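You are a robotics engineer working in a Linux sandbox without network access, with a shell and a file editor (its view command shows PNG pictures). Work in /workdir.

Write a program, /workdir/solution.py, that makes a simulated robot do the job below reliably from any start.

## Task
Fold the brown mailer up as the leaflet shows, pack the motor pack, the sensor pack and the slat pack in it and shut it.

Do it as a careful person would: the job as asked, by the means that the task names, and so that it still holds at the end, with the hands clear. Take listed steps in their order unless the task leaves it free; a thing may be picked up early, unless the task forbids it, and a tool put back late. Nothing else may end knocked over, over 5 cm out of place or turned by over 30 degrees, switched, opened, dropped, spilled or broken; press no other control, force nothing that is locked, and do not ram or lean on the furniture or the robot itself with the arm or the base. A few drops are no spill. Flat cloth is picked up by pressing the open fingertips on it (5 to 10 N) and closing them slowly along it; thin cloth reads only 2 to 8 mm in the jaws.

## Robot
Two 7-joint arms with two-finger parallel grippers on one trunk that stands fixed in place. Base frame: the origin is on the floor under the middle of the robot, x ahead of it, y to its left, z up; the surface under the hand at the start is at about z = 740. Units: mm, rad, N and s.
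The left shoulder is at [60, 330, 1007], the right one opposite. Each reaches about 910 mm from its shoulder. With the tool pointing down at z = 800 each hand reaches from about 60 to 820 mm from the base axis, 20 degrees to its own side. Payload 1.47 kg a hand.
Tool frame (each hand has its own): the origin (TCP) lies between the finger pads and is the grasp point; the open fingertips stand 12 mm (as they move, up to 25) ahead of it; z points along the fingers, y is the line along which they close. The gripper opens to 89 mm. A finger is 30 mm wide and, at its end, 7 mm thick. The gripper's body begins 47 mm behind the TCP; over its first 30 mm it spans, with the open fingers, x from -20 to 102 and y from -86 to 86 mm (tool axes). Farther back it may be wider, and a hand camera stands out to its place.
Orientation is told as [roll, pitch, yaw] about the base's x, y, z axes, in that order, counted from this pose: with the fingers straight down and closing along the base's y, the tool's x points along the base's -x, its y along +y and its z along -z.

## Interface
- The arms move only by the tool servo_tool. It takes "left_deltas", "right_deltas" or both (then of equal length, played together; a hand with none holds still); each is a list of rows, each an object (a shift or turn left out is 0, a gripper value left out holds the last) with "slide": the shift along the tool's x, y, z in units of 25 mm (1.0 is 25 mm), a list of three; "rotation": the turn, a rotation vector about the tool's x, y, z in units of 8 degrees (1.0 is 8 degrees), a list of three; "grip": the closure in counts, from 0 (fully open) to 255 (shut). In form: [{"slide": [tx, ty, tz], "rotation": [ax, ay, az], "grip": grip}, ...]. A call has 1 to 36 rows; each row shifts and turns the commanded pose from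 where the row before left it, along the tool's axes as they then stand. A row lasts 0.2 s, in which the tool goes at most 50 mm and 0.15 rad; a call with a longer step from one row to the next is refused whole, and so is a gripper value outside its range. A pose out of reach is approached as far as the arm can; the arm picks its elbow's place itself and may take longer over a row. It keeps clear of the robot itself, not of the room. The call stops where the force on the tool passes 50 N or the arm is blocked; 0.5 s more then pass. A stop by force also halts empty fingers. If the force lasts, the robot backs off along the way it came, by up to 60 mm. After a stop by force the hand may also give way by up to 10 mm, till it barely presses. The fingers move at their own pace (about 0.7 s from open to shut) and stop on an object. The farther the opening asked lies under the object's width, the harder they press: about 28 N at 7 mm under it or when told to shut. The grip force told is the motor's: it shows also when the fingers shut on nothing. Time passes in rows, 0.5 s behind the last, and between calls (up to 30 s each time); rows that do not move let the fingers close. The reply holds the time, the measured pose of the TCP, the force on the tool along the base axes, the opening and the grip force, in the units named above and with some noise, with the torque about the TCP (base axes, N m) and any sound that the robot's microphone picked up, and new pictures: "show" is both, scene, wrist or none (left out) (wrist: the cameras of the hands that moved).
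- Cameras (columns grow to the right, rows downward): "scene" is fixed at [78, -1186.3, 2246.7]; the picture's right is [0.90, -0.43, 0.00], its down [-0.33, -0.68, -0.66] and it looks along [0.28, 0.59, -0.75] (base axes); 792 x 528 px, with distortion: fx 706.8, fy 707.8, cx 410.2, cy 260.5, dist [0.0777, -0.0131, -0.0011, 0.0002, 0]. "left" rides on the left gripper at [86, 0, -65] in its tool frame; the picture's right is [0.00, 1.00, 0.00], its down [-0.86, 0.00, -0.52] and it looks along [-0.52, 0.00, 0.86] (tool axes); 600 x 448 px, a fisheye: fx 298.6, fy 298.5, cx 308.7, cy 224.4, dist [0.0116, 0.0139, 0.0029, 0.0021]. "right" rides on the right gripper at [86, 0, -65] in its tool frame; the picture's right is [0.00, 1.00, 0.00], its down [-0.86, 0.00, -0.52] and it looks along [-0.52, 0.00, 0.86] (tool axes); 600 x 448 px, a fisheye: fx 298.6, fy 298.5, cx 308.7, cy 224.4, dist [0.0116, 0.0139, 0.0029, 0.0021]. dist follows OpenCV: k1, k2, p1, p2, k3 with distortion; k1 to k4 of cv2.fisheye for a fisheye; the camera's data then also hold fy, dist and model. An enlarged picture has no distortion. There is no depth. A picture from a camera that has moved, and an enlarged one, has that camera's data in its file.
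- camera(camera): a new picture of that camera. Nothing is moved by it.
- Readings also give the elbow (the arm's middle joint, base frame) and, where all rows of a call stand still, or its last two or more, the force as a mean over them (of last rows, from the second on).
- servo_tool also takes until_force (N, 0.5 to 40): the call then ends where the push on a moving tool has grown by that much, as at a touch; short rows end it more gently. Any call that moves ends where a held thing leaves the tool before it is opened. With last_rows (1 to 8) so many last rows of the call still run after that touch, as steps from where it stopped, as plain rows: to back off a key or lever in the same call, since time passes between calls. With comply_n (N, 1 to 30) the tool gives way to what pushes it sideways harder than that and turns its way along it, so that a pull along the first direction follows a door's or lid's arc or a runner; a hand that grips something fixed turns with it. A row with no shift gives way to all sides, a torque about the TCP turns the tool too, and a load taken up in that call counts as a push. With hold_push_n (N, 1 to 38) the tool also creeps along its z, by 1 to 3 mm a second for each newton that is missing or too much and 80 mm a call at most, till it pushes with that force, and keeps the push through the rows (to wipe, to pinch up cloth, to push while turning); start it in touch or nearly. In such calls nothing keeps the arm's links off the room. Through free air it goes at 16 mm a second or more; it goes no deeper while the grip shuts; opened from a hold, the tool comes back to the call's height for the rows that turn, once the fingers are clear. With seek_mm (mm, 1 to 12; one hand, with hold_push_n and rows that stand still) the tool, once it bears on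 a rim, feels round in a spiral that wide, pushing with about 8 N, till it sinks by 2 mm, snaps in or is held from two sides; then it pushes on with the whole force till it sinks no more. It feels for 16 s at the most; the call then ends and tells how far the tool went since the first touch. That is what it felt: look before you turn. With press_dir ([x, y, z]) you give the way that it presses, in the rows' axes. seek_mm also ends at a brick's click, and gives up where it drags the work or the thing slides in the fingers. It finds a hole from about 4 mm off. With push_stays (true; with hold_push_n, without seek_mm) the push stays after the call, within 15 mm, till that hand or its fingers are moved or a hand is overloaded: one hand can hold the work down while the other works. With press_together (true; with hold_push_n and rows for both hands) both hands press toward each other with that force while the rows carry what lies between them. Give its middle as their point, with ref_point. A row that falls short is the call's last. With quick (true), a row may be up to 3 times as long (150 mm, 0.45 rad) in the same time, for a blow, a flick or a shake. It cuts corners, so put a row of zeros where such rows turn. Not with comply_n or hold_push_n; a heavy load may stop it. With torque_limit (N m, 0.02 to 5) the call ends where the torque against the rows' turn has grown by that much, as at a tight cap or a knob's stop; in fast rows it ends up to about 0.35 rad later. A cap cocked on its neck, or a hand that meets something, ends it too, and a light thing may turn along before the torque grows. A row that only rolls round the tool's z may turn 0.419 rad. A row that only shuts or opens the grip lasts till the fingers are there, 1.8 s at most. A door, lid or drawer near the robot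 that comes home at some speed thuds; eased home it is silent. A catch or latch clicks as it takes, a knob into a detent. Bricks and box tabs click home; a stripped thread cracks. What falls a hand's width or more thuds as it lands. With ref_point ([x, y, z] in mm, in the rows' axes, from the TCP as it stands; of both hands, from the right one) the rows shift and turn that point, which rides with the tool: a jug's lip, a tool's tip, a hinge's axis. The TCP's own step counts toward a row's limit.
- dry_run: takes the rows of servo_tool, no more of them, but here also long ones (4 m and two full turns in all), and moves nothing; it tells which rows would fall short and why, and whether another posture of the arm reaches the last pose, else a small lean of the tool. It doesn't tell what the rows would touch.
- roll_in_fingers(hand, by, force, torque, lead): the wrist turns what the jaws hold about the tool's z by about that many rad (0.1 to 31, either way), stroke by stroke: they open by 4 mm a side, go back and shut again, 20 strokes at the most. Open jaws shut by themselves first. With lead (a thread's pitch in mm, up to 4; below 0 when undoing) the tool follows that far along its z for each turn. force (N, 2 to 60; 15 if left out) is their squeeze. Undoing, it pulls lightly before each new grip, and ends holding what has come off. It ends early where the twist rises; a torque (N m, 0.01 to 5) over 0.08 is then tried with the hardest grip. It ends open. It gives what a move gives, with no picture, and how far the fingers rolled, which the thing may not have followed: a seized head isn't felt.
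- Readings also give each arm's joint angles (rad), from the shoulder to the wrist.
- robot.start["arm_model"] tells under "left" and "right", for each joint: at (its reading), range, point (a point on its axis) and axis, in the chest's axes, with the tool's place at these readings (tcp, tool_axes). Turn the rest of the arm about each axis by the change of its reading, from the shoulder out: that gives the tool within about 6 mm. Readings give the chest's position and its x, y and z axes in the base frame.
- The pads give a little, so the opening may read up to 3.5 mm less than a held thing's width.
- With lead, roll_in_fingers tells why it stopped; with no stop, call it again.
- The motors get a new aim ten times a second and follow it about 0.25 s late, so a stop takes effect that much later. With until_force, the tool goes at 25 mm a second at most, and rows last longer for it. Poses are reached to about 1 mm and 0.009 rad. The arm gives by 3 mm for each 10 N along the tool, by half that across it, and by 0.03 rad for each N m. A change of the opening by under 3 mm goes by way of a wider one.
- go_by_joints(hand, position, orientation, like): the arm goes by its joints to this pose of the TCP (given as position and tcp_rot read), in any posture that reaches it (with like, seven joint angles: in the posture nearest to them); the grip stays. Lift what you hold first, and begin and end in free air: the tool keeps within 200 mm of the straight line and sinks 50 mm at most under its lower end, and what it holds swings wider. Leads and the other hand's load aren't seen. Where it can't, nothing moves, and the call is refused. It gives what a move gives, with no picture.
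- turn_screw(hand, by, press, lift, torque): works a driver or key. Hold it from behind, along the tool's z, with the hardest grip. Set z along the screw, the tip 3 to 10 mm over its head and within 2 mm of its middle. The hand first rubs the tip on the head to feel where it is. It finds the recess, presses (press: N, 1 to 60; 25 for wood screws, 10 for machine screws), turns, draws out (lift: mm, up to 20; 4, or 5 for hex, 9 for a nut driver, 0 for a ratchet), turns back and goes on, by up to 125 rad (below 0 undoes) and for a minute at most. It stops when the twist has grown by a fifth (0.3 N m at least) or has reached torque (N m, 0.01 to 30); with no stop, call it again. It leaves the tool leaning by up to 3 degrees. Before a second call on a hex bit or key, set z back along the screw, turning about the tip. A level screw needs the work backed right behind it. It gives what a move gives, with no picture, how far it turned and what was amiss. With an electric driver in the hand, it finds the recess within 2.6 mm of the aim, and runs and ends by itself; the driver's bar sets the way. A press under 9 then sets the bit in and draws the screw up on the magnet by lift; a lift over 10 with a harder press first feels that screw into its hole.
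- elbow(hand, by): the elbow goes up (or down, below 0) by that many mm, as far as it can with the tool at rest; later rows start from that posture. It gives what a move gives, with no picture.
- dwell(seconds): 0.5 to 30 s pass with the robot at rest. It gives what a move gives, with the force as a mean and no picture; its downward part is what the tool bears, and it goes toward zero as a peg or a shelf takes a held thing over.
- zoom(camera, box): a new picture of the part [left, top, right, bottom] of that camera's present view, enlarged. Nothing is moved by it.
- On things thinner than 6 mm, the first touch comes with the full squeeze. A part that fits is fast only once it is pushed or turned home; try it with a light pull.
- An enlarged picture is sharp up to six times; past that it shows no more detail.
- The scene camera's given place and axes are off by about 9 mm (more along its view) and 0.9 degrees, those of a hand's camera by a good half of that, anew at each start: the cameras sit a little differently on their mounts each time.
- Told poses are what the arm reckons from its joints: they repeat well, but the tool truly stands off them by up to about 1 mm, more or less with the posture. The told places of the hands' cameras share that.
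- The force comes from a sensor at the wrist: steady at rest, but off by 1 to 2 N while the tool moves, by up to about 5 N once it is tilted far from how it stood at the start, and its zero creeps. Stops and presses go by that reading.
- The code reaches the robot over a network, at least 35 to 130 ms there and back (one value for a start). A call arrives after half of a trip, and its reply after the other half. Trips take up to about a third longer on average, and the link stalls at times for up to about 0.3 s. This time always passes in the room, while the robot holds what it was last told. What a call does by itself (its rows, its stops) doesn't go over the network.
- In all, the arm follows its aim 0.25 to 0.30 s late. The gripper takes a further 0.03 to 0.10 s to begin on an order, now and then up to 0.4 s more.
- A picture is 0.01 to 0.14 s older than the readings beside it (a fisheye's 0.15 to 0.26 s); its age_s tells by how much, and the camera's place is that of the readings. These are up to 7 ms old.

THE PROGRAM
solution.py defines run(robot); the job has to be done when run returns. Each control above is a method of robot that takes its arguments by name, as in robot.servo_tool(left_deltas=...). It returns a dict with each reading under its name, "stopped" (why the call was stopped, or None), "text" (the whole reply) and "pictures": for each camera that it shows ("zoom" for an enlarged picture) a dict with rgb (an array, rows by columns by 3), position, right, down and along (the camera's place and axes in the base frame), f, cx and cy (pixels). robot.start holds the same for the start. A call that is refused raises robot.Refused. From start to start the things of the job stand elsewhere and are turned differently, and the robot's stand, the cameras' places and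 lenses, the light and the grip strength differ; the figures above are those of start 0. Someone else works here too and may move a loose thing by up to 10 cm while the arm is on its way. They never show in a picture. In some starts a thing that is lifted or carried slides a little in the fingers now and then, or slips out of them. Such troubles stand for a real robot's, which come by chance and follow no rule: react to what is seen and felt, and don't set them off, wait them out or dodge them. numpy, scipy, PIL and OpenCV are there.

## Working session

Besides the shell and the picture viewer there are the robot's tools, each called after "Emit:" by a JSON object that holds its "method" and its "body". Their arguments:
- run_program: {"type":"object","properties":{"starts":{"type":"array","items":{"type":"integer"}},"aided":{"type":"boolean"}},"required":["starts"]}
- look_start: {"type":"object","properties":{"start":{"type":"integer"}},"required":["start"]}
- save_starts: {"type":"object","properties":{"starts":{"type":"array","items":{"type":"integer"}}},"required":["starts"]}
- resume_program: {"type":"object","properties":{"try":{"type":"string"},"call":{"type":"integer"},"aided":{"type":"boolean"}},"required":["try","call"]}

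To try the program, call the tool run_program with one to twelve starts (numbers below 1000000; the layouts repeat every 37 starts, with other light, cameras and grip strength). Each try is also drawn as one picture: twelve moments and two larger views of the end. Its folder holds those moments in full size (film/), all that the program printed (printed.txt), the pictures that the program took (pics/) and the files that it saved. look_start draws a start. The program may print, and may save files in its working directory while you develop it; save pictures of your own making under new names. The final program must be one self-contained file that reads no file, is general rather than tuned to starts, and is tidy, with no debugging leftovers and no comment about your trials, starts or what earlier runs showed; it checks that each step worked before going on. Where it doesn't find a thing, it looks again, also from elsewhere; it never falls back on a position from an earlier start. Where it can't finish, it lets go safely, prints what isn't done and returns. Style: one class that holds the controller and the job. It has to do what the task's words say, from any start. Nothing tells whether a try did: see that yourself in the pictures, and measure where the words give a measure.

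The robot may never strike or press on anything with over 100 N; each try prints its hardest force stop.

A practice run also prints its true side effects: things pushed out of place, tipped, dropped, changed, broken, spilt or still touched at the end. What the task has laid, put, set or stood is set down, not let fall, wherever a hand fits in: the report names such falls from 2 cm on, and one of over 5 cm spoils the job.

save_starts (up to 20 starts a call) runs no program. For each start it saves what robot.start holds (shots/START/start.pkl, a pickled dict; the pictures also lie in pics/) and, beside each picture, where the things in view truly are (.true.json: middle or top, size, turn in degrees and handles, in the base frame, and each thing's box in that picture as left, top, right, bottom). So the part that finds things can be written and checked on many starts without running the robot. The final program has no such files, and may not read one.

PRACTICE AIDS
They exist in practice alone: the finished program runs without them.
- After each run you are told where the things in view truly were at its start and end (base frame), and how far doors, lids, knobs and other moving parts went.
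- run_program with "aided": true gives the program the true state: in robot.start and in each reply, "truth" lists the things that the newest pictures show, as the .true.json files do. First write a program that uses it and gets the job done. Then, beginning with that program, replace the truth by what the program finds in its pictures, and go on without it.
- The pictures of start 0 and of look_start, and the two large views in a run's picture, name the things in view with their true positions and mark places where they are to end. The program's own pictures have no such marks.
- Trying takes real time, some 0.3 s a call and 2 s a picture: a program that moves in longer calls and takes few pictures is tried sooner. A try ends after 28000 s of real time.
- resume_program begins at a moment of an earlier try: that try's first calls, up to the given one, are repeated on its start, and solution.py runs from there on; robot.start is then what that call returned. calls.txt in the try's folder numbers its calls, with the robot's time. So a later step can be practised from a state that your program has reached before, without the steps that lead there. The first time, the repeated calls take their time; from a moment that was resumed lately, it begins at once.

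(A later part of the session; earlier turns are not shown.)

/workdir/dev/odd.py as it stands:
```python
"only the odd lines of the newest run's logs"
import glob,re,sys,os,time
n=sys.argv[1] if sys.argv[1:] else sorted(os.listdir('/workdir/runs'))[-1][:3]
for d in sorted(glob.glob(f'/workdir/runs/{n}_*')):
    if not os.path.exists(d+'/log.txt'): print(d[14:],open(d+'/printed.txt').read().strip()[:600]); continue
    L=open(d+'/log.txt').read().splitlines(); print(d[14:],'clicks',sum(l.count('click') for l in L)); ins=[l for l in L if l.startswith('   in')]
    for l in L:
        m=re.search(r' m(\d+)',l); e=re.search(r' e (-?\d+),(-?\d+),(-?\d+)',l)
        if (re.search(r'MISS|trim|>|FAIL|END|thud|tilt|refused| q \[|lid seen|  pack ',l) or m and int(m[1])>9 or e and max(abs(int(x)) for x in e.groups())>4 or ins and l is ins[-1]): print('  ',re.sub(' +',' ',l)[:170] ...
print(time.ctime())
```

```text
truly, at the end (base frame, mm): brown mailer middle [444.0, 38.0, 741.0], turned 89.0 degrees; brown mailer back wall middle [391.0, 40.0, 772.0], turned to 91.3 degrees (shut 90.0, open 0.0); brown mailer lid middle [444.0, 38.0, 800.0], turned to 91.3 degrees (shut 90.0, open 0.0); brown mailer right wall top middle [446.0, 124.0, 802.0], turned to 91.6 degrees (shut 90.0, open 0.0); brown mailer left wall top middle [442.0, -47.0, 803.0], turned to 88.4 degrees (shut 90.0, open 0.0); brown mailer right lid wing middle [445.0, 113.0, 778.0], turned to 95.9 degrees (shut 90.0, open 0.0); brown mailer left lid wing middle [442.0, -37.0, 778.0], turned to 94.0 degrees (shut 90.0, open 0.0); brown mailer right inner wall middle [446.0, 120.0, 772.0], turned to 87.7 degrees (shut 90.0, open 0.0); brown mailer left inner wall middle [442.0, -43.0, 773.0], turned to 90.9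 degrees (shut 90.0, open 0.0); brown mailer right outer wall middle [446.0, 127.0, 772.0], turned to 89.5 degrees (shut 90.0, open 0.0); brown mailer left outer wall middle [442.0, -50.0, 772.0], turned to 89.5 degrees (shut 90.0, open 0.0); brown mailer tuck flap middle [496.0, 37.0, 771.0], turned to 88.3 degrees (shut 90.0, open 0.0); brown mailer front wall middle [500.0, 37.0, 772.0], turned to 87.5 degrees (shut 90.0, open 0.0); folded pink t-shirt middle [650.0, 147.0, 771.0], turned -89.0 degrees; folded pink t-shirt middle [658.0, 152.0, 750.0], turned -91.0 degrees; motor clamp middle [500.0, 455.0, 758.0], turned -90.0 degrees
truly, parts that move: brown mailer left back ear turns from 90 (shut) to 0 (open) degrees: 0 at the start, -7.8 to 159.1 on the way, 89.5 at the end; brown mailer left outer wall turns from 90 (shut) to 0 (open) degrees: -0 at the start, -0.1 to 90.4 on the way, 89.5 at the end; brown mailer back wall turns from 90 (shut) to 0 (open) degrees: -0 at the start, -0 to 139.9 on the way, 91.3 at the end; brown mailer left wall top turns from 90 (shut) to 0 (open) degrees: 0 at the start, 0 to 99.6 on the way, 88.4 at the end; brown mailer left lid wing turns from 90 (shut) to 0 (open) degrees: 0 at the start, 0 to 159.6 on the way, 94 at the end; brown mailer left inner wall turns from 90 (shut) to 0 (open) degrees: 0 at the start, -0.2 to 109.1 on the way, 90.9 at the end; brown mailer lid turns from 90 (shut) to 0 (open) degrees: -0 at the start, -3.8 to 91.3 on the way, 91.3 at the end; brown mailer left front ear turns from 90 (shut) to 0 (open) degrees: -0 at the start, -2.5 to 155.2 on the way, 89.5 at the end

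start 1019: the program ran to its end; ended at 978 s after 452 calls; force stops 0; side effects: none; picture: runs/076_start1019/film.png
truly, at the start (base frame, mm): brown mailer middle [615.0, -107.0, 741.0], turned -150.0 degrees; motor pack middle [505.0, 57.0, 753.0], turned 129.0 degrees; brown mailer inside top [616.0, -110.0, 743.0], turned -150.0 degrees; sensor pack middle [500.0, 143.0, 750.0], turned -103.0 degrees; slat pack middle [454.0, 218.0, 750.0], turned -134.0 degrees; brown mailer right front ear middle [479.0, -88.0, 741.0], turned to -0.0 degrees (shut 90.0, open 0.0); brown mailer right inner wall middle [453.0, -199.0, 741.0], turned to 0.0 degrees (shut 90.0, open 0.0); brown mailer right wall top middle [482.0, -183.0, 741.0], turned to 0.0 degrees (shut 90.0, open 0.0); brown mailer right outer wall middle [511.0, -166.0, 741.0], turned to -0.0 degrees (shut 90.0, open 0.0); motor clamp middle [550.0, 455.0, 758.0], turned -90.0 degrees; brown mailer front wall middle [573.0, -34.0, 741.0], turned to 0.0 degrees (shut 90.0, open 0.0); folded pink t-shirt middle [700.0, 147.0, 771.0], turned -89.0 degrees; brown mailer right back ear middle [561.0, -233.0, 741.0], turned to 0.0 degrees (shut 90.0, open 0.0); folded pink t-shirt middle [708.0, 152.0, 750.0], turned -91.0 degrees; end sensor middle [620.0, 456.0, 754.0], turned -90.0 degrees; brown mailer left front ear middle [668.0, 19.0, 741.0], turned to -0.0 degrees (shut 90.0, open 0.0)
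truly, at the end (base frame, mm): brown mailer middle [508.0, 38.0, 741.0], turned 90.0 degrees; brown mailer back wall middle [454.0, 37.0, 772.0], turned to 91.3 degrees (shut 90.0, open 0.0); brown mailer lid middle [507.0, 38.0, 800.0], turned to 91.3 degrees (shut 90.0, open 0.0); brown mailer left wall top middle [508.0, -47.0, 803.0], turned to 90.1 degrees (shut 90.0, open 0.0); brown mailer right wall top middle [507.0, 123.0, 802.0], turned to 91.5 degrees (shut 90.0, open 0.0); brown mailer left lid wing middle [507.0, -38.0, 778.0], turned to 94.1 degrees (shut 90.0, open 0.0); brown mailer right lid wing middle [506.0, 113.0, 778.0], turned to 93.7 degrees (shut 90.0, open 0.0); brown mailer left inner wall middle [508.0, -44.0, 773.0], turned to 89.3 degrees (shut 90.0, open 0.0); brown mailer right inner wall middle [507.0, 119.0, 772.0], turned to 87.8 degrees (shut 90.0, open 0.0); brown mailer left outer wall middle [508.0, -51.0, 772.0], turned to 89.5 degrees (shut 90.0, open 0.0); brown mailer right outer wall middle [507.0, 126.0, 772.0], turned to 89.5 degrees (shut 90.0, open 0.0); brown mailer tuck flap middle [559.0, 38.0, 771.0], turned to 88.3 degrees (shut 90.0, open 0.0); brown mailer front wall middle [563.0, 38.0, 772.0], turned to 87.4 degrees (shut 90.0, open 0.0); brown mailer left front ear middle [540.0, -47.0, 772.0], turned to 89.5 degrees (shut 90.0, open 0.0); folded pink t-shirt middle [700.0, 147.0, 771.0], turned -89.0 degrees; folded pink t-shirt middle [708.0, 152.0, 750.0], turned -91.0 degrees
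truly, parts that move: brown mailer right front ear turns from 90 (shut) to 0 (open) degrees: -0 at the start, -4.8 to 161.4 on the way, 89.5 at the end; brown mailer right inner wall turns from 90 (shut) to 0 (open) degrees: 0 at the start, 0 to 108.6 on the way, 87.8 at the end; brown mailer right wall top turns from 90 (shut) to 0 (open) degrees: 0 at the start, 0 to 99.5 on the way, 91.5 at the end; brown mailer right outer wall turns from 90 (shut) to 0 (open) degrees: -0 at the start, -0 to 90.4 on the way, 89.5 at the end; brown mailer front wall turns from 90 (shut) to 0 (open) degrees: 0 at the start, -0.1 to 136.9 on the way, 87.4 at the end; brown mailer right back ear turns from 90 (shut) to 0 (open) degrees: 0 at the start, -1.2 to 149.9 on the way, 89.5 at the end; brown mailer left front ear turns from 90 (shut) to 0 (open) degrees: -0 at the start, -4.8 to 157.7 on the way, 89.5 at the end; brown mailer right lid wing turns from 90 (shut) to 0 (open) degrees: 0 at the start, 0 to 160.1 on the way, 93.7 at the end

start 1022: the program ran to its end; ended at 956 s after 446 calls; force stops 1, the hardest at 50 N; side effects: none; picture: runs/076_start1022/film.png
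truly, at the start (base frame, mm): brown mailer middle [486.0, -220.0, 741.0], turned -120.0 degrees; motor pack middle [451.0, 96.0, 753.0], turned -64.0 degrees; brown mailer inside top [490.0, -222.0, 743.0], turned -120.0 degrees; sensor pack middle [466.0, 183.0, 750.0], turned -133.0 degrees; slat pack middle [440.0, 250.0, 750.0], turned -89.0 degrees; brown mailer front wall middle [413.0, -177.0, 741.0], turned to 0.0 degrees (shut 90.0, open 0.0); brown mailer left front ear middle [469.0, -84.0, 741.0], turned to -0.0 degrees (shut 90.0, open 0.0); brown mailer right front ear middle [360.0, -272.0, 741.0], turned to -0.0 degrees (shut 90.0, open 0.0); brown mailer left outer wall middle [546.0, -117.0, 741.0], turned to -0.0 degrees (shut 90.0, open 0.0); brown mailer right outer wall middle [427.0, -322.0, 741.0], turned to -0.0 degrees (shut 90.0, open 0.0); brown mailer back wall middle [560.0, -262.0, 741.0], turned to -0.0 degrees (shut 90.0, open 0.0); brown mailer left wall top middle [563.0, -87.0, 741.0], turned to 0.0 degrees (shut 90.0, open 0.0); brown mailer right wall top middle [410.0, -352.0, 741.0], turned to 0.0 degrees (shut 90.0, open 0.0); brown mailer left back ear middle [613.0, -167.0, 741.0], turned to 0.0 degrees (shut 90.0, open 0.0); brown mailer right back ear middle [504.0, -355.0, 741.0], turned to 0.0 degrees (shut 90.0, open 0.0); brown mailer left inner wall middle [580.0, -58.0, 741.0], turned to 0.0 degrees (shut 90.0, open 0.0)
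truly, at the end (base frame, mm): brown mailer middle [454.0, 40.0, 741.0], turned 90.0 degrees; brown mailer back wall middle [400.0, 40.0, 772.0], turned to 91.3 degrees (shut 90.0, open 0.0); brown mailer lid middle [453.0, 40.0, 800.0], turned to 91.3 degrees (shut 90.0, open 0.0); brown mailer right wall top middle [454.0, 125.0, 803.0], turned to 88.8 degrees (shut 90.0, open 0.0); brown mailer left wall top middle [453.0, -46.0, 802.0], turned to 91.1 degrees (shut 90.0, open 0.0); brown mailer right lid wing middle [453.0, 115.0, 778.0], turned to 93.4 degrees (shut 90.0, open 0.0); brown mailer left lid wing middle [452.0, -36.0, 778.0], turned to 92.5 degrees (shut 90.0, open 0.0); brown mailer right inner wall middle [454.0, 121.0, 773.0], turned to 90.5 degrees (shut 90.0, open 0.0); brown mailer left inner wall middle [453.0, -42.0, 772.0], turned to 88.3 degrees (shut 90.0, open 0.0); brown mailer right outer wall middle [454.0, 128.0, 772.0], turned to 89.5 degrees (shut 90.0, open 0.0); brown mailer left outer wall middle [453.0, -49.0, 772.0], turned to 89.5 degrees (shut 90.0, open 0.0); brown mailer tuck flap middle [505.0, 40.0, 771.0], turned to 88.2 degrees (shut 90.0, open 0.0); brown mailer front wall middle [510.0, 40.0, 772.0], turned to 86.2 degrees (shut 90.0, open 0.0); brown mailer left front ear middle [486.0, -45.0, 772.0], turned to 89.5 degrees (shut 90.0, open 0.0); folded pink t-shirt middle [650.0, 147.0, 771.0], turned -89.0 degrees; folded pink t-shirt middle [658.0, 152.0, 750.0], turned -91.0 degrees
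truly, parts that move: brown mailer front wall turns from 90 (shut) to 0 (open) degrees: 0 at the start, 0 to 137.5 on the way, 86.2 at the end; brown mailer left front ear turns from 90 (shut) to 0 (open) degrees: -0 at the start, -5.9 to 160.4 on the way, 89.5 at the end; brown mailer right front ear turns from 90 (shut) to 0 (open) degrees: -0 at the start, -5.9 to 159.2 on the way, 89.4 at the end; brown mailer left outer wall turns from 90 (shut) to 0 (open) degrees: -0 at the start, -0 to 90.4 on the way, 89.5 at the end; brown mailer right outer wall turns from 90 (shut) to 0 (open) degrees: -0 at the start, -0 to 90.4 on the way, 89.5 at the end; brown mailer back wall turns from 90 (shut) to 0 (open) degrees: -0 at the start, -0 to 139.5 on the way, 91.3 at the end; brown mailer left wall top turns from 90 (shut) to 0 (open) degrees: 0 at the start, -0.4 to 99.3 on the way, 91.1 at the end; brown mailer right wall top turns from 90 (shut) to 0 (open) degrees: 0 at the start, 0 to 99.1 on the way, 88.8 at the end

start 1024: the program ran to its end; ended at 898 s after 435 calls; force stops 0; side effects: none; picture: runs/076_start1024/film.png
truly, at the start (base frame, mm): brown mailer middle [515.0, -118.0, 741.0], turned -99.0 degrees; motor pack middle [461.0, 123.0, 753.0], turned -174.0 degrees; brown mailer inside top [519.0, -119.0, 743.0], turned -99.0 degrees; sensor pack middle [507.0, 235.0, 750.0], turned -107.0 degrees; slat pack middle [463.0, 322.0, 750.0], turned 62.0 degrees; brown mailer front wall middle [432.0, -104.0, 741.0], turned to 0.0 degrees (shut 90.0, open 0.0); brown mailer right front ear middle [415.0, -212.0, 741.0], turned to -0.0 degrees (shut 90.0, open 0.0); brown mailer right outer wall middle [495.0, -236.0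, 741.0], turned to -0.0 degrees (shut 90.0, open 0.0); brown mailer right wall top middle [490.0, -269.0, 741.0], turned to 0.0 degrees (shut 90.0, open 0.0); brown mailer left front ear middle [451.0, 3.0, 741.0], turned to -0.0 degrees (shut 90.0, open 0.0); brown mailer back wall middle [598.0, -132.0, 741.0], turned to -0.0 degrees (shut 90.0, open 0.0); brown mailer right inner wall middle [484.0, -302.0, 741.0], turned to 0.0 degrees (shut 90.0, open 0.0); brown mailer left outer wall middle [535.0, -1.0, 741.0], turned to -0.0 degrees (shut 90.0, open 0.0); brown mailer right back ear middle [579.0, -239.0, 741.0], turned to 0.0 degrees (shut 90.0, open 0.0); brown mailer left wall top middle [540.0, 33.0, 741.0], turned to 0.0 degrees (shut 90.0, open 0.0); brown mailer left inner wall middle [546.0, 65.0, 741.0], turned to 0.0 degrees (shut 90.0, open 0.0)
truly, at the end (base frame, mm): brown mailer middle [498.0, 38.0, 741.0], turned 90.0 degrees; brown mailer back wall middle [444.0, 38.0, 772.0], turned to 91.3 degrees (shut 90.0, open 0.0); brown mailer lid middle [497.0, 38.0, 800.0], turned to 91.3 degrees (shut 90.0, open 0.0); brown mailer right wall top middle [498.0, 123.0, 802.0], turned to 91.6 degrees (shut 90.0, open 0.0); brown mailer left wall top middle [497.0, -48.0, 803.0], turned to 89.9 degrees (shut 90.0, open 0.0); brown mailer right lid wing middle [497.0, 112.0, 778.0], turned to 96.1 degrees (shut 90.0, open 0.0); brown mailer left lid wing middle [496.0, -37.0, 778.0], turned to 95.8 degrees (shut 90.0, open 0.0); brown mailer right inner wall middle [498.0, 119.0, 772.0], turned to 87.7 degrees (shut 90.0, open 0.0); brown mailer left inner wall middle [497.0, -44.0, 773.0], turned to 89.4 degrees (shut 90.0, open 0.0); brown mailer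 right outer wall middle [498.0, 126.0, 772.0], turned to 89.5 degrees (shut 90.0, open 0.0); brown mailer left outer wall middle [497.0, -51.0, 772.0], turned to 89.5 degrees (shut 90.0, open 0.0); brown mailer tuck flap middle [549.0, 37.0, 771.0], turned to 88.3 degrees (shut 90.0, open 0.0); brown mailer front wall middle [553.0, 37.0, 772.0], turned to 87.5 degrees (shut 90.0, open 0.0); brown mailer right front ear middle [530.0, 123.0, 772.0], turned to 89.5 degrees (shut 90.0, open 0.0); folded pink t-shirt middle [700.0, 247.0, 771.0], turned -89.0 degrees; folded pink t-shirt middle [708.0, 252.0, 750.0], turned -91.0 degrees
truly, parts that move: brown mailer front wall turns from 90 (shut) to 0 (open) degrees: 0 at the start, 0 to 135.1 on the way, 87.5 at the end; brown mailer right front ear turns from 90 (shut) to 0 (open) degrees: -0 at the start, -1.4 to 156.4 on the way, 89.5 at the end; brown mailer right outer wall turns from 90 (shut) to 0 (open) degrees: -0 at the start, -0 to 90.4 on the way, 89.5 at the end; brown mailer right wall top turns from 90 (shut) to 0 (open) degrees: 0 at the start, 0 to 99.6 on the way, 91.6 at the end; brown mailer left front ear turns from 90 (shut) to 0 (open) degrees: -0 at the start, -1.4 to 153.2 on the way, 89.5 at the end; brown mailer back wall turns from 90 (shut) to 0 (open) degrees: -0 at the start, -0 to 140.4 on the way, 91.3 at the end; brown mailer right inner wall turns from 90 (shut) to 0 (open) degrees: 0 at the start, 0 to 104.6 on the way, 87.7 at the end; brown mailer left outer wall turns from 90 (shut) to 0 (open) degrees: -0 at the start, -0.1 to 90.4 on the way, 89.5 at the end

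start 1025: the program ran to its end; ended at 936 s after 434 calls; force stops 0; side effects: none; picture: runs/076_start1025/film.png
truly, at the start (base frame, mm): brown mailer middle [592.0, -246.0, 741.0], turned -61.0 degrees; motor pack middle [539.0, 68.0, 753.0], turned -51.0 degrees; brown mailer inside top [595.0, -244.0, 743.0], turned -61.0 degrees; sensor pack middle [508.0, 157.0, 750.0], turned -82.0 degrees; slat pack middle [543.0, 229.0, 750.0], turned -42.0 degrees; brown mailer right front ear middle [572.0, -382.0, 741.0], turned to -0.0 degrees (shut 90.0, open 0.0); brown mailer front wall middle [518.0, -288.0, 741.0], turned to 0.0 degrees (shut 90.0, open 0.0); brown mailer right outer wall middle [650.0, -350.0, 741.0], turned to -0.0 degrees (shut 90.0, open 0.0); brown mailer right wall top middle [666.0, -380.0, 741.0], turned to 0.0 degrees (shut 90.0, open 0.0); brown mailer right back ear middle [717.0, -301.0, 741.0], turned to 0.0 degrees (shut 90.0, open 0.0); brown mailer back wall middle [665.0, -205.0, 741.0], turned to -0.0 degrees (shut 90.0, open 0.0); brown mailer right inner wall middle [683.0, -409.0, 741.0], turned to 0.0 degrees (shut 90.0, open 0.0); brown mailer left front ear middle [466.0, -192.0, 741.0], turned to -0.0 degrees (shut 90.0, open 0.0); brown mailer left outer wall middle [533.0, -143.0, 741.0], turned to -0.0 degrees (shut 90.0, open 0.0); brown mailer left back ear middle [611.0, -111.0, 741.0], turned to 0.0 degrees (shut 90.0, open 0.0); brown mailer right lid wing middle [787.0, -251.0, 741.0], turned to 0.0 degrees (shut 90.0, open 0.0)
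truly, at the end (base frame, mm): brown mailer middle [558.0, 42.0, 741.0], turned 91.0 degrees; brown mailer back wall middle [504.0, 41.0, 772.0], turned to 91.3 degrees (shut 90.0, open 0.0); brown mailer lid middle [557.0, 42.0, 800.0], turned to 91.3 degrees (shut 90.0, open 0.0); brown mailer right wall top middle [556.0, 127.0, 803.0], turned to 87.4 degrees (shut 90.0, open 0.0); brown mailer left wall top middle [559.0, -43.0, 803.0], turned to 87.7 degrees (shut 90.0, open 0.0); brown mailer right lid wing middle [555.0, 118.0, 778.0], turned to 93.5 degrees (shut 90.0, open 0.0); brown mailer right inner wall middle [556.0, 124.0, 773.0], turned to 91.9 degrees (shut 90.0, open 0.0); brown mailer left inner wall middle [559.0, -39.0, 773.0], turned to 91.6 degrees (shut 90.0, open 0.0); brown mailer right outer wall middle [556.0, 131.0, 772.0], turned to 89.5 degrees (shut 90.0, open 0.0); brown mailer left outer wall middle [559.0, -46.0, 772.0], turned to 89.5 degrees (shut 90.0, open 0.0); brown mailer tuck flap middle [609.0, 43.0, 771.0], turned to 88.3 degrees (shut 90.0, open 0.0); brown mailer front wall middle [613.0, 43.0, 772.0], turned to 87.5 degrees (shut 90.0, open 0.0); folded pink t-shirt middle [750.0, 147.0, 771.0], turned -89.0 degrees; folded pink t-shirt middle [758.0, 152.0, 750.0], turned -91.0 degrees; motor clamp middle [600.0, 455.0, 758.0], turned -90.0 degrees; end sensor middle [670.0, 456.0, 754.0], turned -90.0 degrees
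truly, parts that move: brown mailer right front ear turns from 90 (shut) to 0 (open) degrees: -0 at the start, -6.7 to 159.2 on the way, 89.5 at the end; brown mailer front wall turns from 90 (shut) to 0 (open) degrees: 0 at the start, 0 to 137.8 on the way, 87.5 at the end; brown mailer right outer wall turns from 90 (shut) to 0 (open) degrees: -0 at the start, -0 to 90.4 on the way, 89.5 at the end; brown mailer right wall top turns from 90 (shut) to 0 (open) degrees: 0 at the start, 0 to 98.9 on the way, 87.4 at the end; brown mailer right back ear turns from 90 (shut) to 0 (open) degrees: 0 at the start, -1.1 to 145.5 on the way, 89.5 at the end; brown mailer back wall turns from 90 (shut) to 0 (open) degrees: -0 at the start, -0 to 139.7 on the way, 91.3 at the end; brown mailer right inner wall turns from 90 (shut) to 0 (open) degrees: 0 at the start, 0 to 105.2 on the way, 91.9 at the end; brown mailer left front ear turns from 90 (shut) to 0 (open) degrees: -0 at the start, -6.7 to 158.1 on the way, 89.5 at the end

start 1030: the program ran to its end; ended at 879 s after 411 calls; force stops 0; side effects: none; picture: runs/076_start1030/film.png
truly, at the start (base frame, mm): brown mailer middle [544.0, -112.0, 741.0], turned -92.0 degrees; motor pack middle [556.0, 264.0, 753.0], turned -161.0 degrees; brown mailer inside top [548.0, -112.0, 743.0], turned -92.0 degrees; sensor pack middle [478.0, 60.0, 750.0], turned 175.0 degrees; slat pack middle [524.0, 177.0, 750.0], turned -113.0 degrees; brown mailer front wall middle [460.0, -108.0, 741.0], turned to -0.0 degrees (shut 90.0, open 0.0); brown mailer right front ear middle [456.0, -217.0, 741.0], turned to -0.0 degrees (shut 90.0, open 0.0); brown mailer left inner wall middle [552.0, 74.0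, 741.0], turned to 0.0 degrees (shut 90.0, open 0.0); brown mailer right outer wall middle [539.0, -230.0, 741.0], turned to -0.0 degrees (shut 90.0, open 0.0); brown mailer left front ear middle [465.0, 1.0, 741.0], turned to -0.0 degrees (shut 90.0, open 0.0); brown mailer left wall top middle [550.0, 41.0, 741.0], turned to 0.0 degrees (shut 90.0, open 0.0); brown mailer right wall top middle [537.0, -264.0, 741.0], turned to 0.0 degrees (shut 90.0, open 0.0); brown mailer left outer wall middle [549.0, 7.0, 741.0], turned to -0.0 degrees (shut 90.0, open 0.0); brown mailer right inner wall middle [536.0, -297.0, 741.0], turned to 0.0 degrees (shut 90.0, open 0.0); brown mailer back wall middle [628.0, -115.0, 741.0], turned to -0.0 degrees (shut 90.0, open 0.0); brown mailer right back ear middle [622.0, -224.0, 741.0], turned to 0.0 degrees (shut 90.0, open 0.0)
truly, at the end (base frame, mm): brown mailer middle [556.0, 39.0, 741.0], turned 88.0 degrees; brown mailer back wall middle [503.0, 41.0, 772.0], turned to 91.3 degrees (shut 90.0, open 0.0); brown mailer lid middle [556.0, 39.0, 800.0], turned to 91.3 degrees (shut 90.0, open 0.0); brown mailer right wall top middle [559.0, 124.0, 802.0], turned to 91.8 degrees (shut 90.0, open 0.0); brown mailer left wall top middle [553.0, -46.0, 803.0], turned to 88.6 degrees (shut 90.0, open 0.0); brown mailer right lid wing middle [558.0, 115.0, 778.0], turned to 94.2 degrees (shut 90.0, open 0.0); brown mailer right inner wall middle [559.0, 121.0, 772.0], turned to 87.6 degrees (shut 90.0, open 0.0); brown mailer left inner wall middle [553.0, -42.0, 773.0], turned to 90.8 degrees (shut 90.0, open 0.0); brown mailer right outer wall middle [560.0, 128.0, 772.0], turned to 89.5 degrees (shut 90.0, open 0.0); brown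 mailer left outer wall middle [552.0, -49.0, 772.0], turned to 89.5 degrees (shut 90.0, open 0.0); brown mailer tuck flap middle [607.0, 37.0, 771.0], turned to 88.3 degrees (shut 90.0, open 0.0); brown mailer front wall middle [611.0, 37.0, 772.0], turned to 87.7 degrees (shut 90.0, open 0.0); folded pink t-shirt middle [750.0, 147.0, 771.0], turned -89.0 degrees; folded pink t-shirt middle [758.0, 152.0, 750.0], turned -91.0 degrees; motor clamp middle [600.0, 455.0, 758.0], turned -90.0 degrees; end sensor middle [670.0, 456.0, 754.0], turned -90.0 degrees
truly, parts that move: brown mailer front wall turns from 90 (shut) to 0 (open) degrees: -0 at the start, -0 to 136.4 on the way, 87.7 at the end; brown mailer right front ear turns from 90 (shut) to 0 (open) degrees: -0 at the start, -3.9 to 159.4 on the way, 89.5 at the end; brown mailer left inner wall turns from 90 (shut) to 0 (open) degrees: 0 at the start, 0 to 108.9 on the way, 90.8 at the end; brown mailer right outer wall turns from 90 (shut) to 0 (open) degrees: -0 at the start, -0 to 90.4 on the way, 89.5 at the end; brown mailer left front ear turns from 90 (shut) to 0 (open) degrees: -0 at the start, -3.9 to 159.8 on the way, 89.5 at the end; brown mailer left wall top turns from 90 (shut) to 0 (open) degrees: 0 at the start, -0.1 to 99.7 on the way, 88.6 at the end; brown mailer right wall top turns from 90 (shut) to 0 (open) degrees: 0 at the start, 0 to 99.2 on the way, 91.8 at the end; brown mailer left outer wall turns from 90 (shut) to 0 (open) degrees: -0 at the start, -0.1 to 90.4 on the way, 89.5 at the end

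start 1034: the program ran to its end; ended at 992 s after 465 calls; force stops 0; side effects: none; picture: runs/076_start1034/film.png
truly, at the start (base frame, mm): brown mailer middle [561.0, -185.0, 741.0], turned -141.0 degrees; motor pack middle [448.0, 25.0, 753.0], turned 15.0 degrees; brown mailer inside top [564.0, -189.0, 743.0], turned -141.0 degrees; sensor pack middle [446.0, 212.0, 750.0], turned 126.0 degrees; slat pack middle [456.0, 120.0, 750.0], turned 81.0 degrees; brown mailer right front ear middle [424.0, -189.0, 741.0], turned to -0.0 degrees (shut 90.0, open 0.0); brown mailer front wall middle [508.0, -120.0, 741.0], turned to 0.0 degrees (shut 90.0, open 0.0); brown mailer right outer wall middle [469.0, -260.0, 741.0], turned to -0.0 degrees (shut 90.0, open 0.0); brown mailer right wall top middle [442.0, -282.0, 741.0], turned to 0.0 degrees (shut 90.0, open 0.0); brown mailer right inner wall middle [416.0, -303.0, 741.0], turned to 0.0 degrees (shut 90.0, open 0.0); brown mailer right back ear middle [529.0, -318.0, 741.0], turned to 0.0 degrees (shut 90.0, open 0.0); folded pink t-shirt middle [650.0, 147.0, 771.0], turned -89.0 degrees; brown mailer back wall middle [614.0, -251.0, 741.0], turned to -0.0 degrees (shut 90.0, open 0.0); brown mailer left front ear middle [593.0, -52.0, 741.0], turned to -0.0 degrees (shut 90.0, open 0.0); folded pink t-shirt middle [658.0, 152.0, 750.0], turned -91.0 degrees; brown mailer left outer wall middle [654.0, -111.0, 741.0], turned to -0.0 degrees (shut 90.0, open 0.0)
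truly, at the end (base frame, mm): brown mailer middle [452.0, 40.0, 741.0], turned 91.0 degrees; brown mailer back wall middle [398.0, 39.0, 772.0], turned to 91.3 degrees (shut 90.0, open 0.0); brown mailer lid middle [451.0, 40.0, 800.0], turned to 91.3 degrees (shut 90.0, open 0.0); brown mailer left wall top middle [453.0, -45.0, 802.0], turned to 90.9 degrees (shut 90.0, open 0.0); brown mailer right wall top middle [450.0, 125.0, 802.0], turned to 91.8 degrees (shut 90.0, open 0.0); brown mailer right lid wing middle [450.0, 115.0, 778.0], turned to 94.6 degrees (shut 90.0, open 0.0); brown mailer left inner wall middle [452.0, -41.0, 772.0], turned to 88.4 degrees (shut 90.0, open 0.0); brown mailer right inner wall middle [451.0, 121.0, 772.0], turned to 87.5 degrees (shut 90.0, open 0.0); brown mailer left outer wall middle [453.0, -48.0, 772.0], turned to 89.5 degrees (shut 90.0, open 0.0); brown mailer right outer wall middle [450.0, 129.0, 772.0], turned to 89.5 degrees (shut 90.0, open 0.0); brown mailer tuck flap middle [503.0, 41.0, 771.0], turned to 88.3 degrees (shut 90.0, open 0.0); brown mailer front wall middle [507.0, 41.0, 772.0], turned to 87.6 degrees (shut 90.0, open 0.0); folded pink t-shirt middle [650.0, 147.0, 771.0], turned -89.0 degrees; folded pink t-shirt middle [658.0, 152.0, 750.0], turned -91.0 degrees; motor clamp middle [500.0, 455.0, 758.0], turned -90.0 degrees; end sensor middle [570.0, 456.0, 754.0], turned -90.0 degrees
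truly, parts that move: brown mailer right front ear turns from 90 (shut) to 0 (open) degrees: -0 at the start, -3.6 to 160.1 on the way, 89.5 at the end; brown mailer front wall turns from 90 (shut) to 0 (open) degrees: 0 at the start, 0 to 136.3 on the way, 87.6 at the end; brown mailer right outer wall turns from 90 (shut) to 0 (open) degrees: -0 at the start, -0 to 90.4 on the way, 89.5 at the end; brown mailer right wall top turns from 90 (shut) to 0 (open) degrees: 0 at the start, 0 to 99.4 on the way, 91.8 at the end; brown mailer right inner wall turns from 90 (shut) to 0 (open) degrees: 0 at the start, 0 to 104.5 on the way, 87.5 at the end; brown mailer right back ear turns from 90 (shut) to 0 (open) degrees: 0 at the start, -1.1 to 149.5 on the way, 89.5 at the end; brown mailer back wall turns from 90 (shut) to 0 (open) degrees: -0 at the start, -0 to 139.8 on the way, 91.3 at the end; brown mailer left front ear turns from 90 (shut) to 0 (open) degrees: -0 at the start, -3.6 to 156.9 on the way, 89.5 at the end
```

```bash
cd /workdir && python3 dev/odd.py 076 2>&1 | head -100; grep -l "limit" runs/076_start*/log.txt; grep -h "SHIRT" runs/076_start*/log.txt | head -20
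```

```text
076_start1000 clicks 4
    in -46,46,2 match 38,52,42 |-46,4,13,0 |45,6,13,0 |1,4,16,0
    crease_flap l #433 e 0,-6,13 F 3,-4,20 q [0.3 0.4 0.7]
    lid seen 93
   END 962.8 
076_start1003 clicks 4
    roll_inner_wall r #191 e 0,-1,4 F 0,0,0 q [ 0.4 -0.2 0.3] right hand out of reach, approached as far as the arm can: row 1 (row 1: the arm can't take that pose from this
    roll_inner_wall l #237 e 2,-3,4 F 0,-1,0 q [ 0.9 -0.2 0.7] left hand out of reach, approached as far as the arm can: row 1 (row 1: the arm can't take that pose from this
    in -45,46,1 match 34,57,38 |-45,4,13,1 |46,4,13,1 |1,4,16,1
    crease_flap l #396 e 1,-5,15 F 2,-4,20 q [0.5 0.2 0.7]
    lid seen 93
   END 948.1 
076_start1005 clicks 4
    > Drawing back: the sensor pack slipped out of the jaws.
    in -44,46,2 match 33,46,40 |-44,5,13,0 |46,5,13,0 |2,4,16,-1
    crease_flap l #408 e 1,-6,14 F 4,-4,20 q [0.5 0.3 0.8]
    lid seen 94
   END 974.4 
076_start1011 clicks 4
    roll_inner_wall r #180 e -1,-1,3 F 0,0,1 q [ 0.3 -0.2 0.3] right hand out of reach, approached as far as the arm can: row 1 (row 1: the arm can't take that pose from thi
    in -45,46,2 match 34,42,37 |-46,7,13,0 |45,5,13,0 |1,6,16,0
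    lid seen 94
   END 922.2 fw=86
076_start1013 clicks 4
    roll_inner_wall r #192 e -4,-1,6 F 0,0,0 q [ 0.6 -0.3 0.4] right hand out of reach, approached as far as the arm can: row 1 (row 1: the arm can't take that pose from thi
    roll_inner_wall l #238 e 3,-3,5 F -1,0,0 q [ 0.9 -0.2 0.7] left hand out of reach, approached as far as the arm can: row 1 (row 1: the arm can't take that pose from this
    in -44,47,3 match 33,43,38 |-43,7,13,0 |47,5,13,0 |3,7,16,1
    lid seen 93
   END 959.8 
076_start1016 clicks 4
    steer l #85 e 6,-9,-125 F -1,0,1 q [ 0.6 -0.2 1.4] stopped in row 10 (right hand): the force on the tool passed its limit at 50 N (the readings are from after the stop);
    steer r #85 e -3,-1,-126 F -1,0,1 q [ 0.4 -0.2 -1.6] stopped in row 10 (right hand): the force on the tool passed its limit at 50 N (the readings are from after the stop
    > Drawing back: a move ended early (stopped in row 10 (right hand): the force on the tool passed its limit at 50
    in -45,47,3 match 45,50,41 |-47,8,13,-1 |45,3,13,-1 |1,4,16,0
    lid seen 93
   END 972.0 
076_start1019 clicks 4
    roll_inner_wall r #208 e -4,-3,4 F 0,0,0 q [0.3 0. 0.4] right hand out of reach, approached as far as the arm can: row 1 (row 1: the arm can't take that pose from this p
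    in -44,47,2 match 33,37,41 |-45,3,13,-1 |46,5,13,-1 |1,3,16,-1
    lid seen 92
   END 977.6 
076_start1022 clicks 4
    steer l #76 e 7,-9,-125 F -1,1,1 q [ 0.6 -0.1 1.5] stopped in row 9 (right hand): the force on the tool passed its limit at 50 N (the readings are from after the stop); 
    steer r #76 e -3,-1,-126 F 0,0,0 q [ 0.1 0. -1.6] stopped in row 9 (right hand): the force on the tool passed its limit at 50 N (the readings are from after the stop); t
    > Drawing back: a move ended early (stopped in row 9 (right hand): the force on the tool passed its limit at 50 
    roll_inner_wall l #247 e 2,-2,5 F 0,0,-1 q [ 0.9 -0.2 0.7] left hand out of reach, approached as far as the arm can: row 1 (row 1: the arm can't take that pose from this
    in -43,46,2 match 35,48,39 |-43,6,13,0 |47,7,13,0 |3,7,16,0
    lid seen 94
   END 955.7 fw=86
076_start1024 clicks 4
    roll_inner_wall l #237 e 2,-2,5 F 0,0,0 q [ 0.9 -0.4 0.5] left hand out of reach, approached as far as the arm can: row 1 (row 1: the arm can't take that pose from this 
    in -44,48,3 match 35,49,39 |-46,5,13,0 |47,6,13,-1 |1,6,16,-1
    lid seen 93
   END 897.8 fw=88
076_start1025 clicks 4
    roll_inner_wall r #192 e -4,0,4 F 0,0,0 q [ 0.4 -0.1 0.3] right hand out of reach, approached as far as the arm can: row 1 (row 1: the arm can't take that pose from this
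    roll_inner_wall l #237 e 1,-1,4 F 0,0,0 q [ 0.8 -0.2 0.6] left hand out of reach, approached as far as the arm can: row 1 (row 1: the arm can't take that pose from this 
    in -44,47,2 match 35,46,39 |-43,6,13,0 |48,5,13,0 |3,5,16,0
    lid seen 94
   END 936.1 
076_start1030 clicks 4
    roll_inner_wall r #169 e -3,-2,3 F 0,0,0 q [0.2 0.1 0.4] right hand out of reach, approached as far as the arm can: row 1 (row 1: the arm can't take that pose from this 
    in -45,47,2 match 35,47,38 |-45,5,13,0 |46,4,13,1 |2,5,16,-1
    lid seen 93
   END 879.0 
076_start1034 clicks 4
    roll_inner_wall r #200 e -3,-1,4 F 0,0,0 q [ 0.4 -0. 0.4] right hand out of reach, approached as far as the arm can: row 1 (row 1: the arm can't take that pose from this
    > Drawing back: the motor pack slipped out of the jaws.
    in -45,45,1 match 38,49,37 |-45,6,13,0 |46,5,13,1 |1,4,16,0
    lid seen 94
   END 991.7 
Thu Dec 24 06:09:29 2026
runs/076_start1016/log.txt
runs/076_start1022/log.txt
  SHIRT #447 [ 8. -3.  6.]
  SHIRT #423 [14. -1.  9.]
```

```bash
cd /workdir; wc -l dev/main.py; ls runs | tail -30
```

```text
1414 dev/main.py
069_start438
070_start420
071_start420
072_start420
073_start420
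074_start420
075_start1000
075_start1001
075_start1002
075_start1003
075_start1004
075_start1005
075_start1006
075_start1007
075_start1008
075_start1009
075_start1010
075_start1011
076_start1000
076_start1003
076_start1005
076_start1011
076_start1013
076_start1016
076_start1019
076_start1022
076_start1024
076_start1025
076_start1030
076_start1034
```

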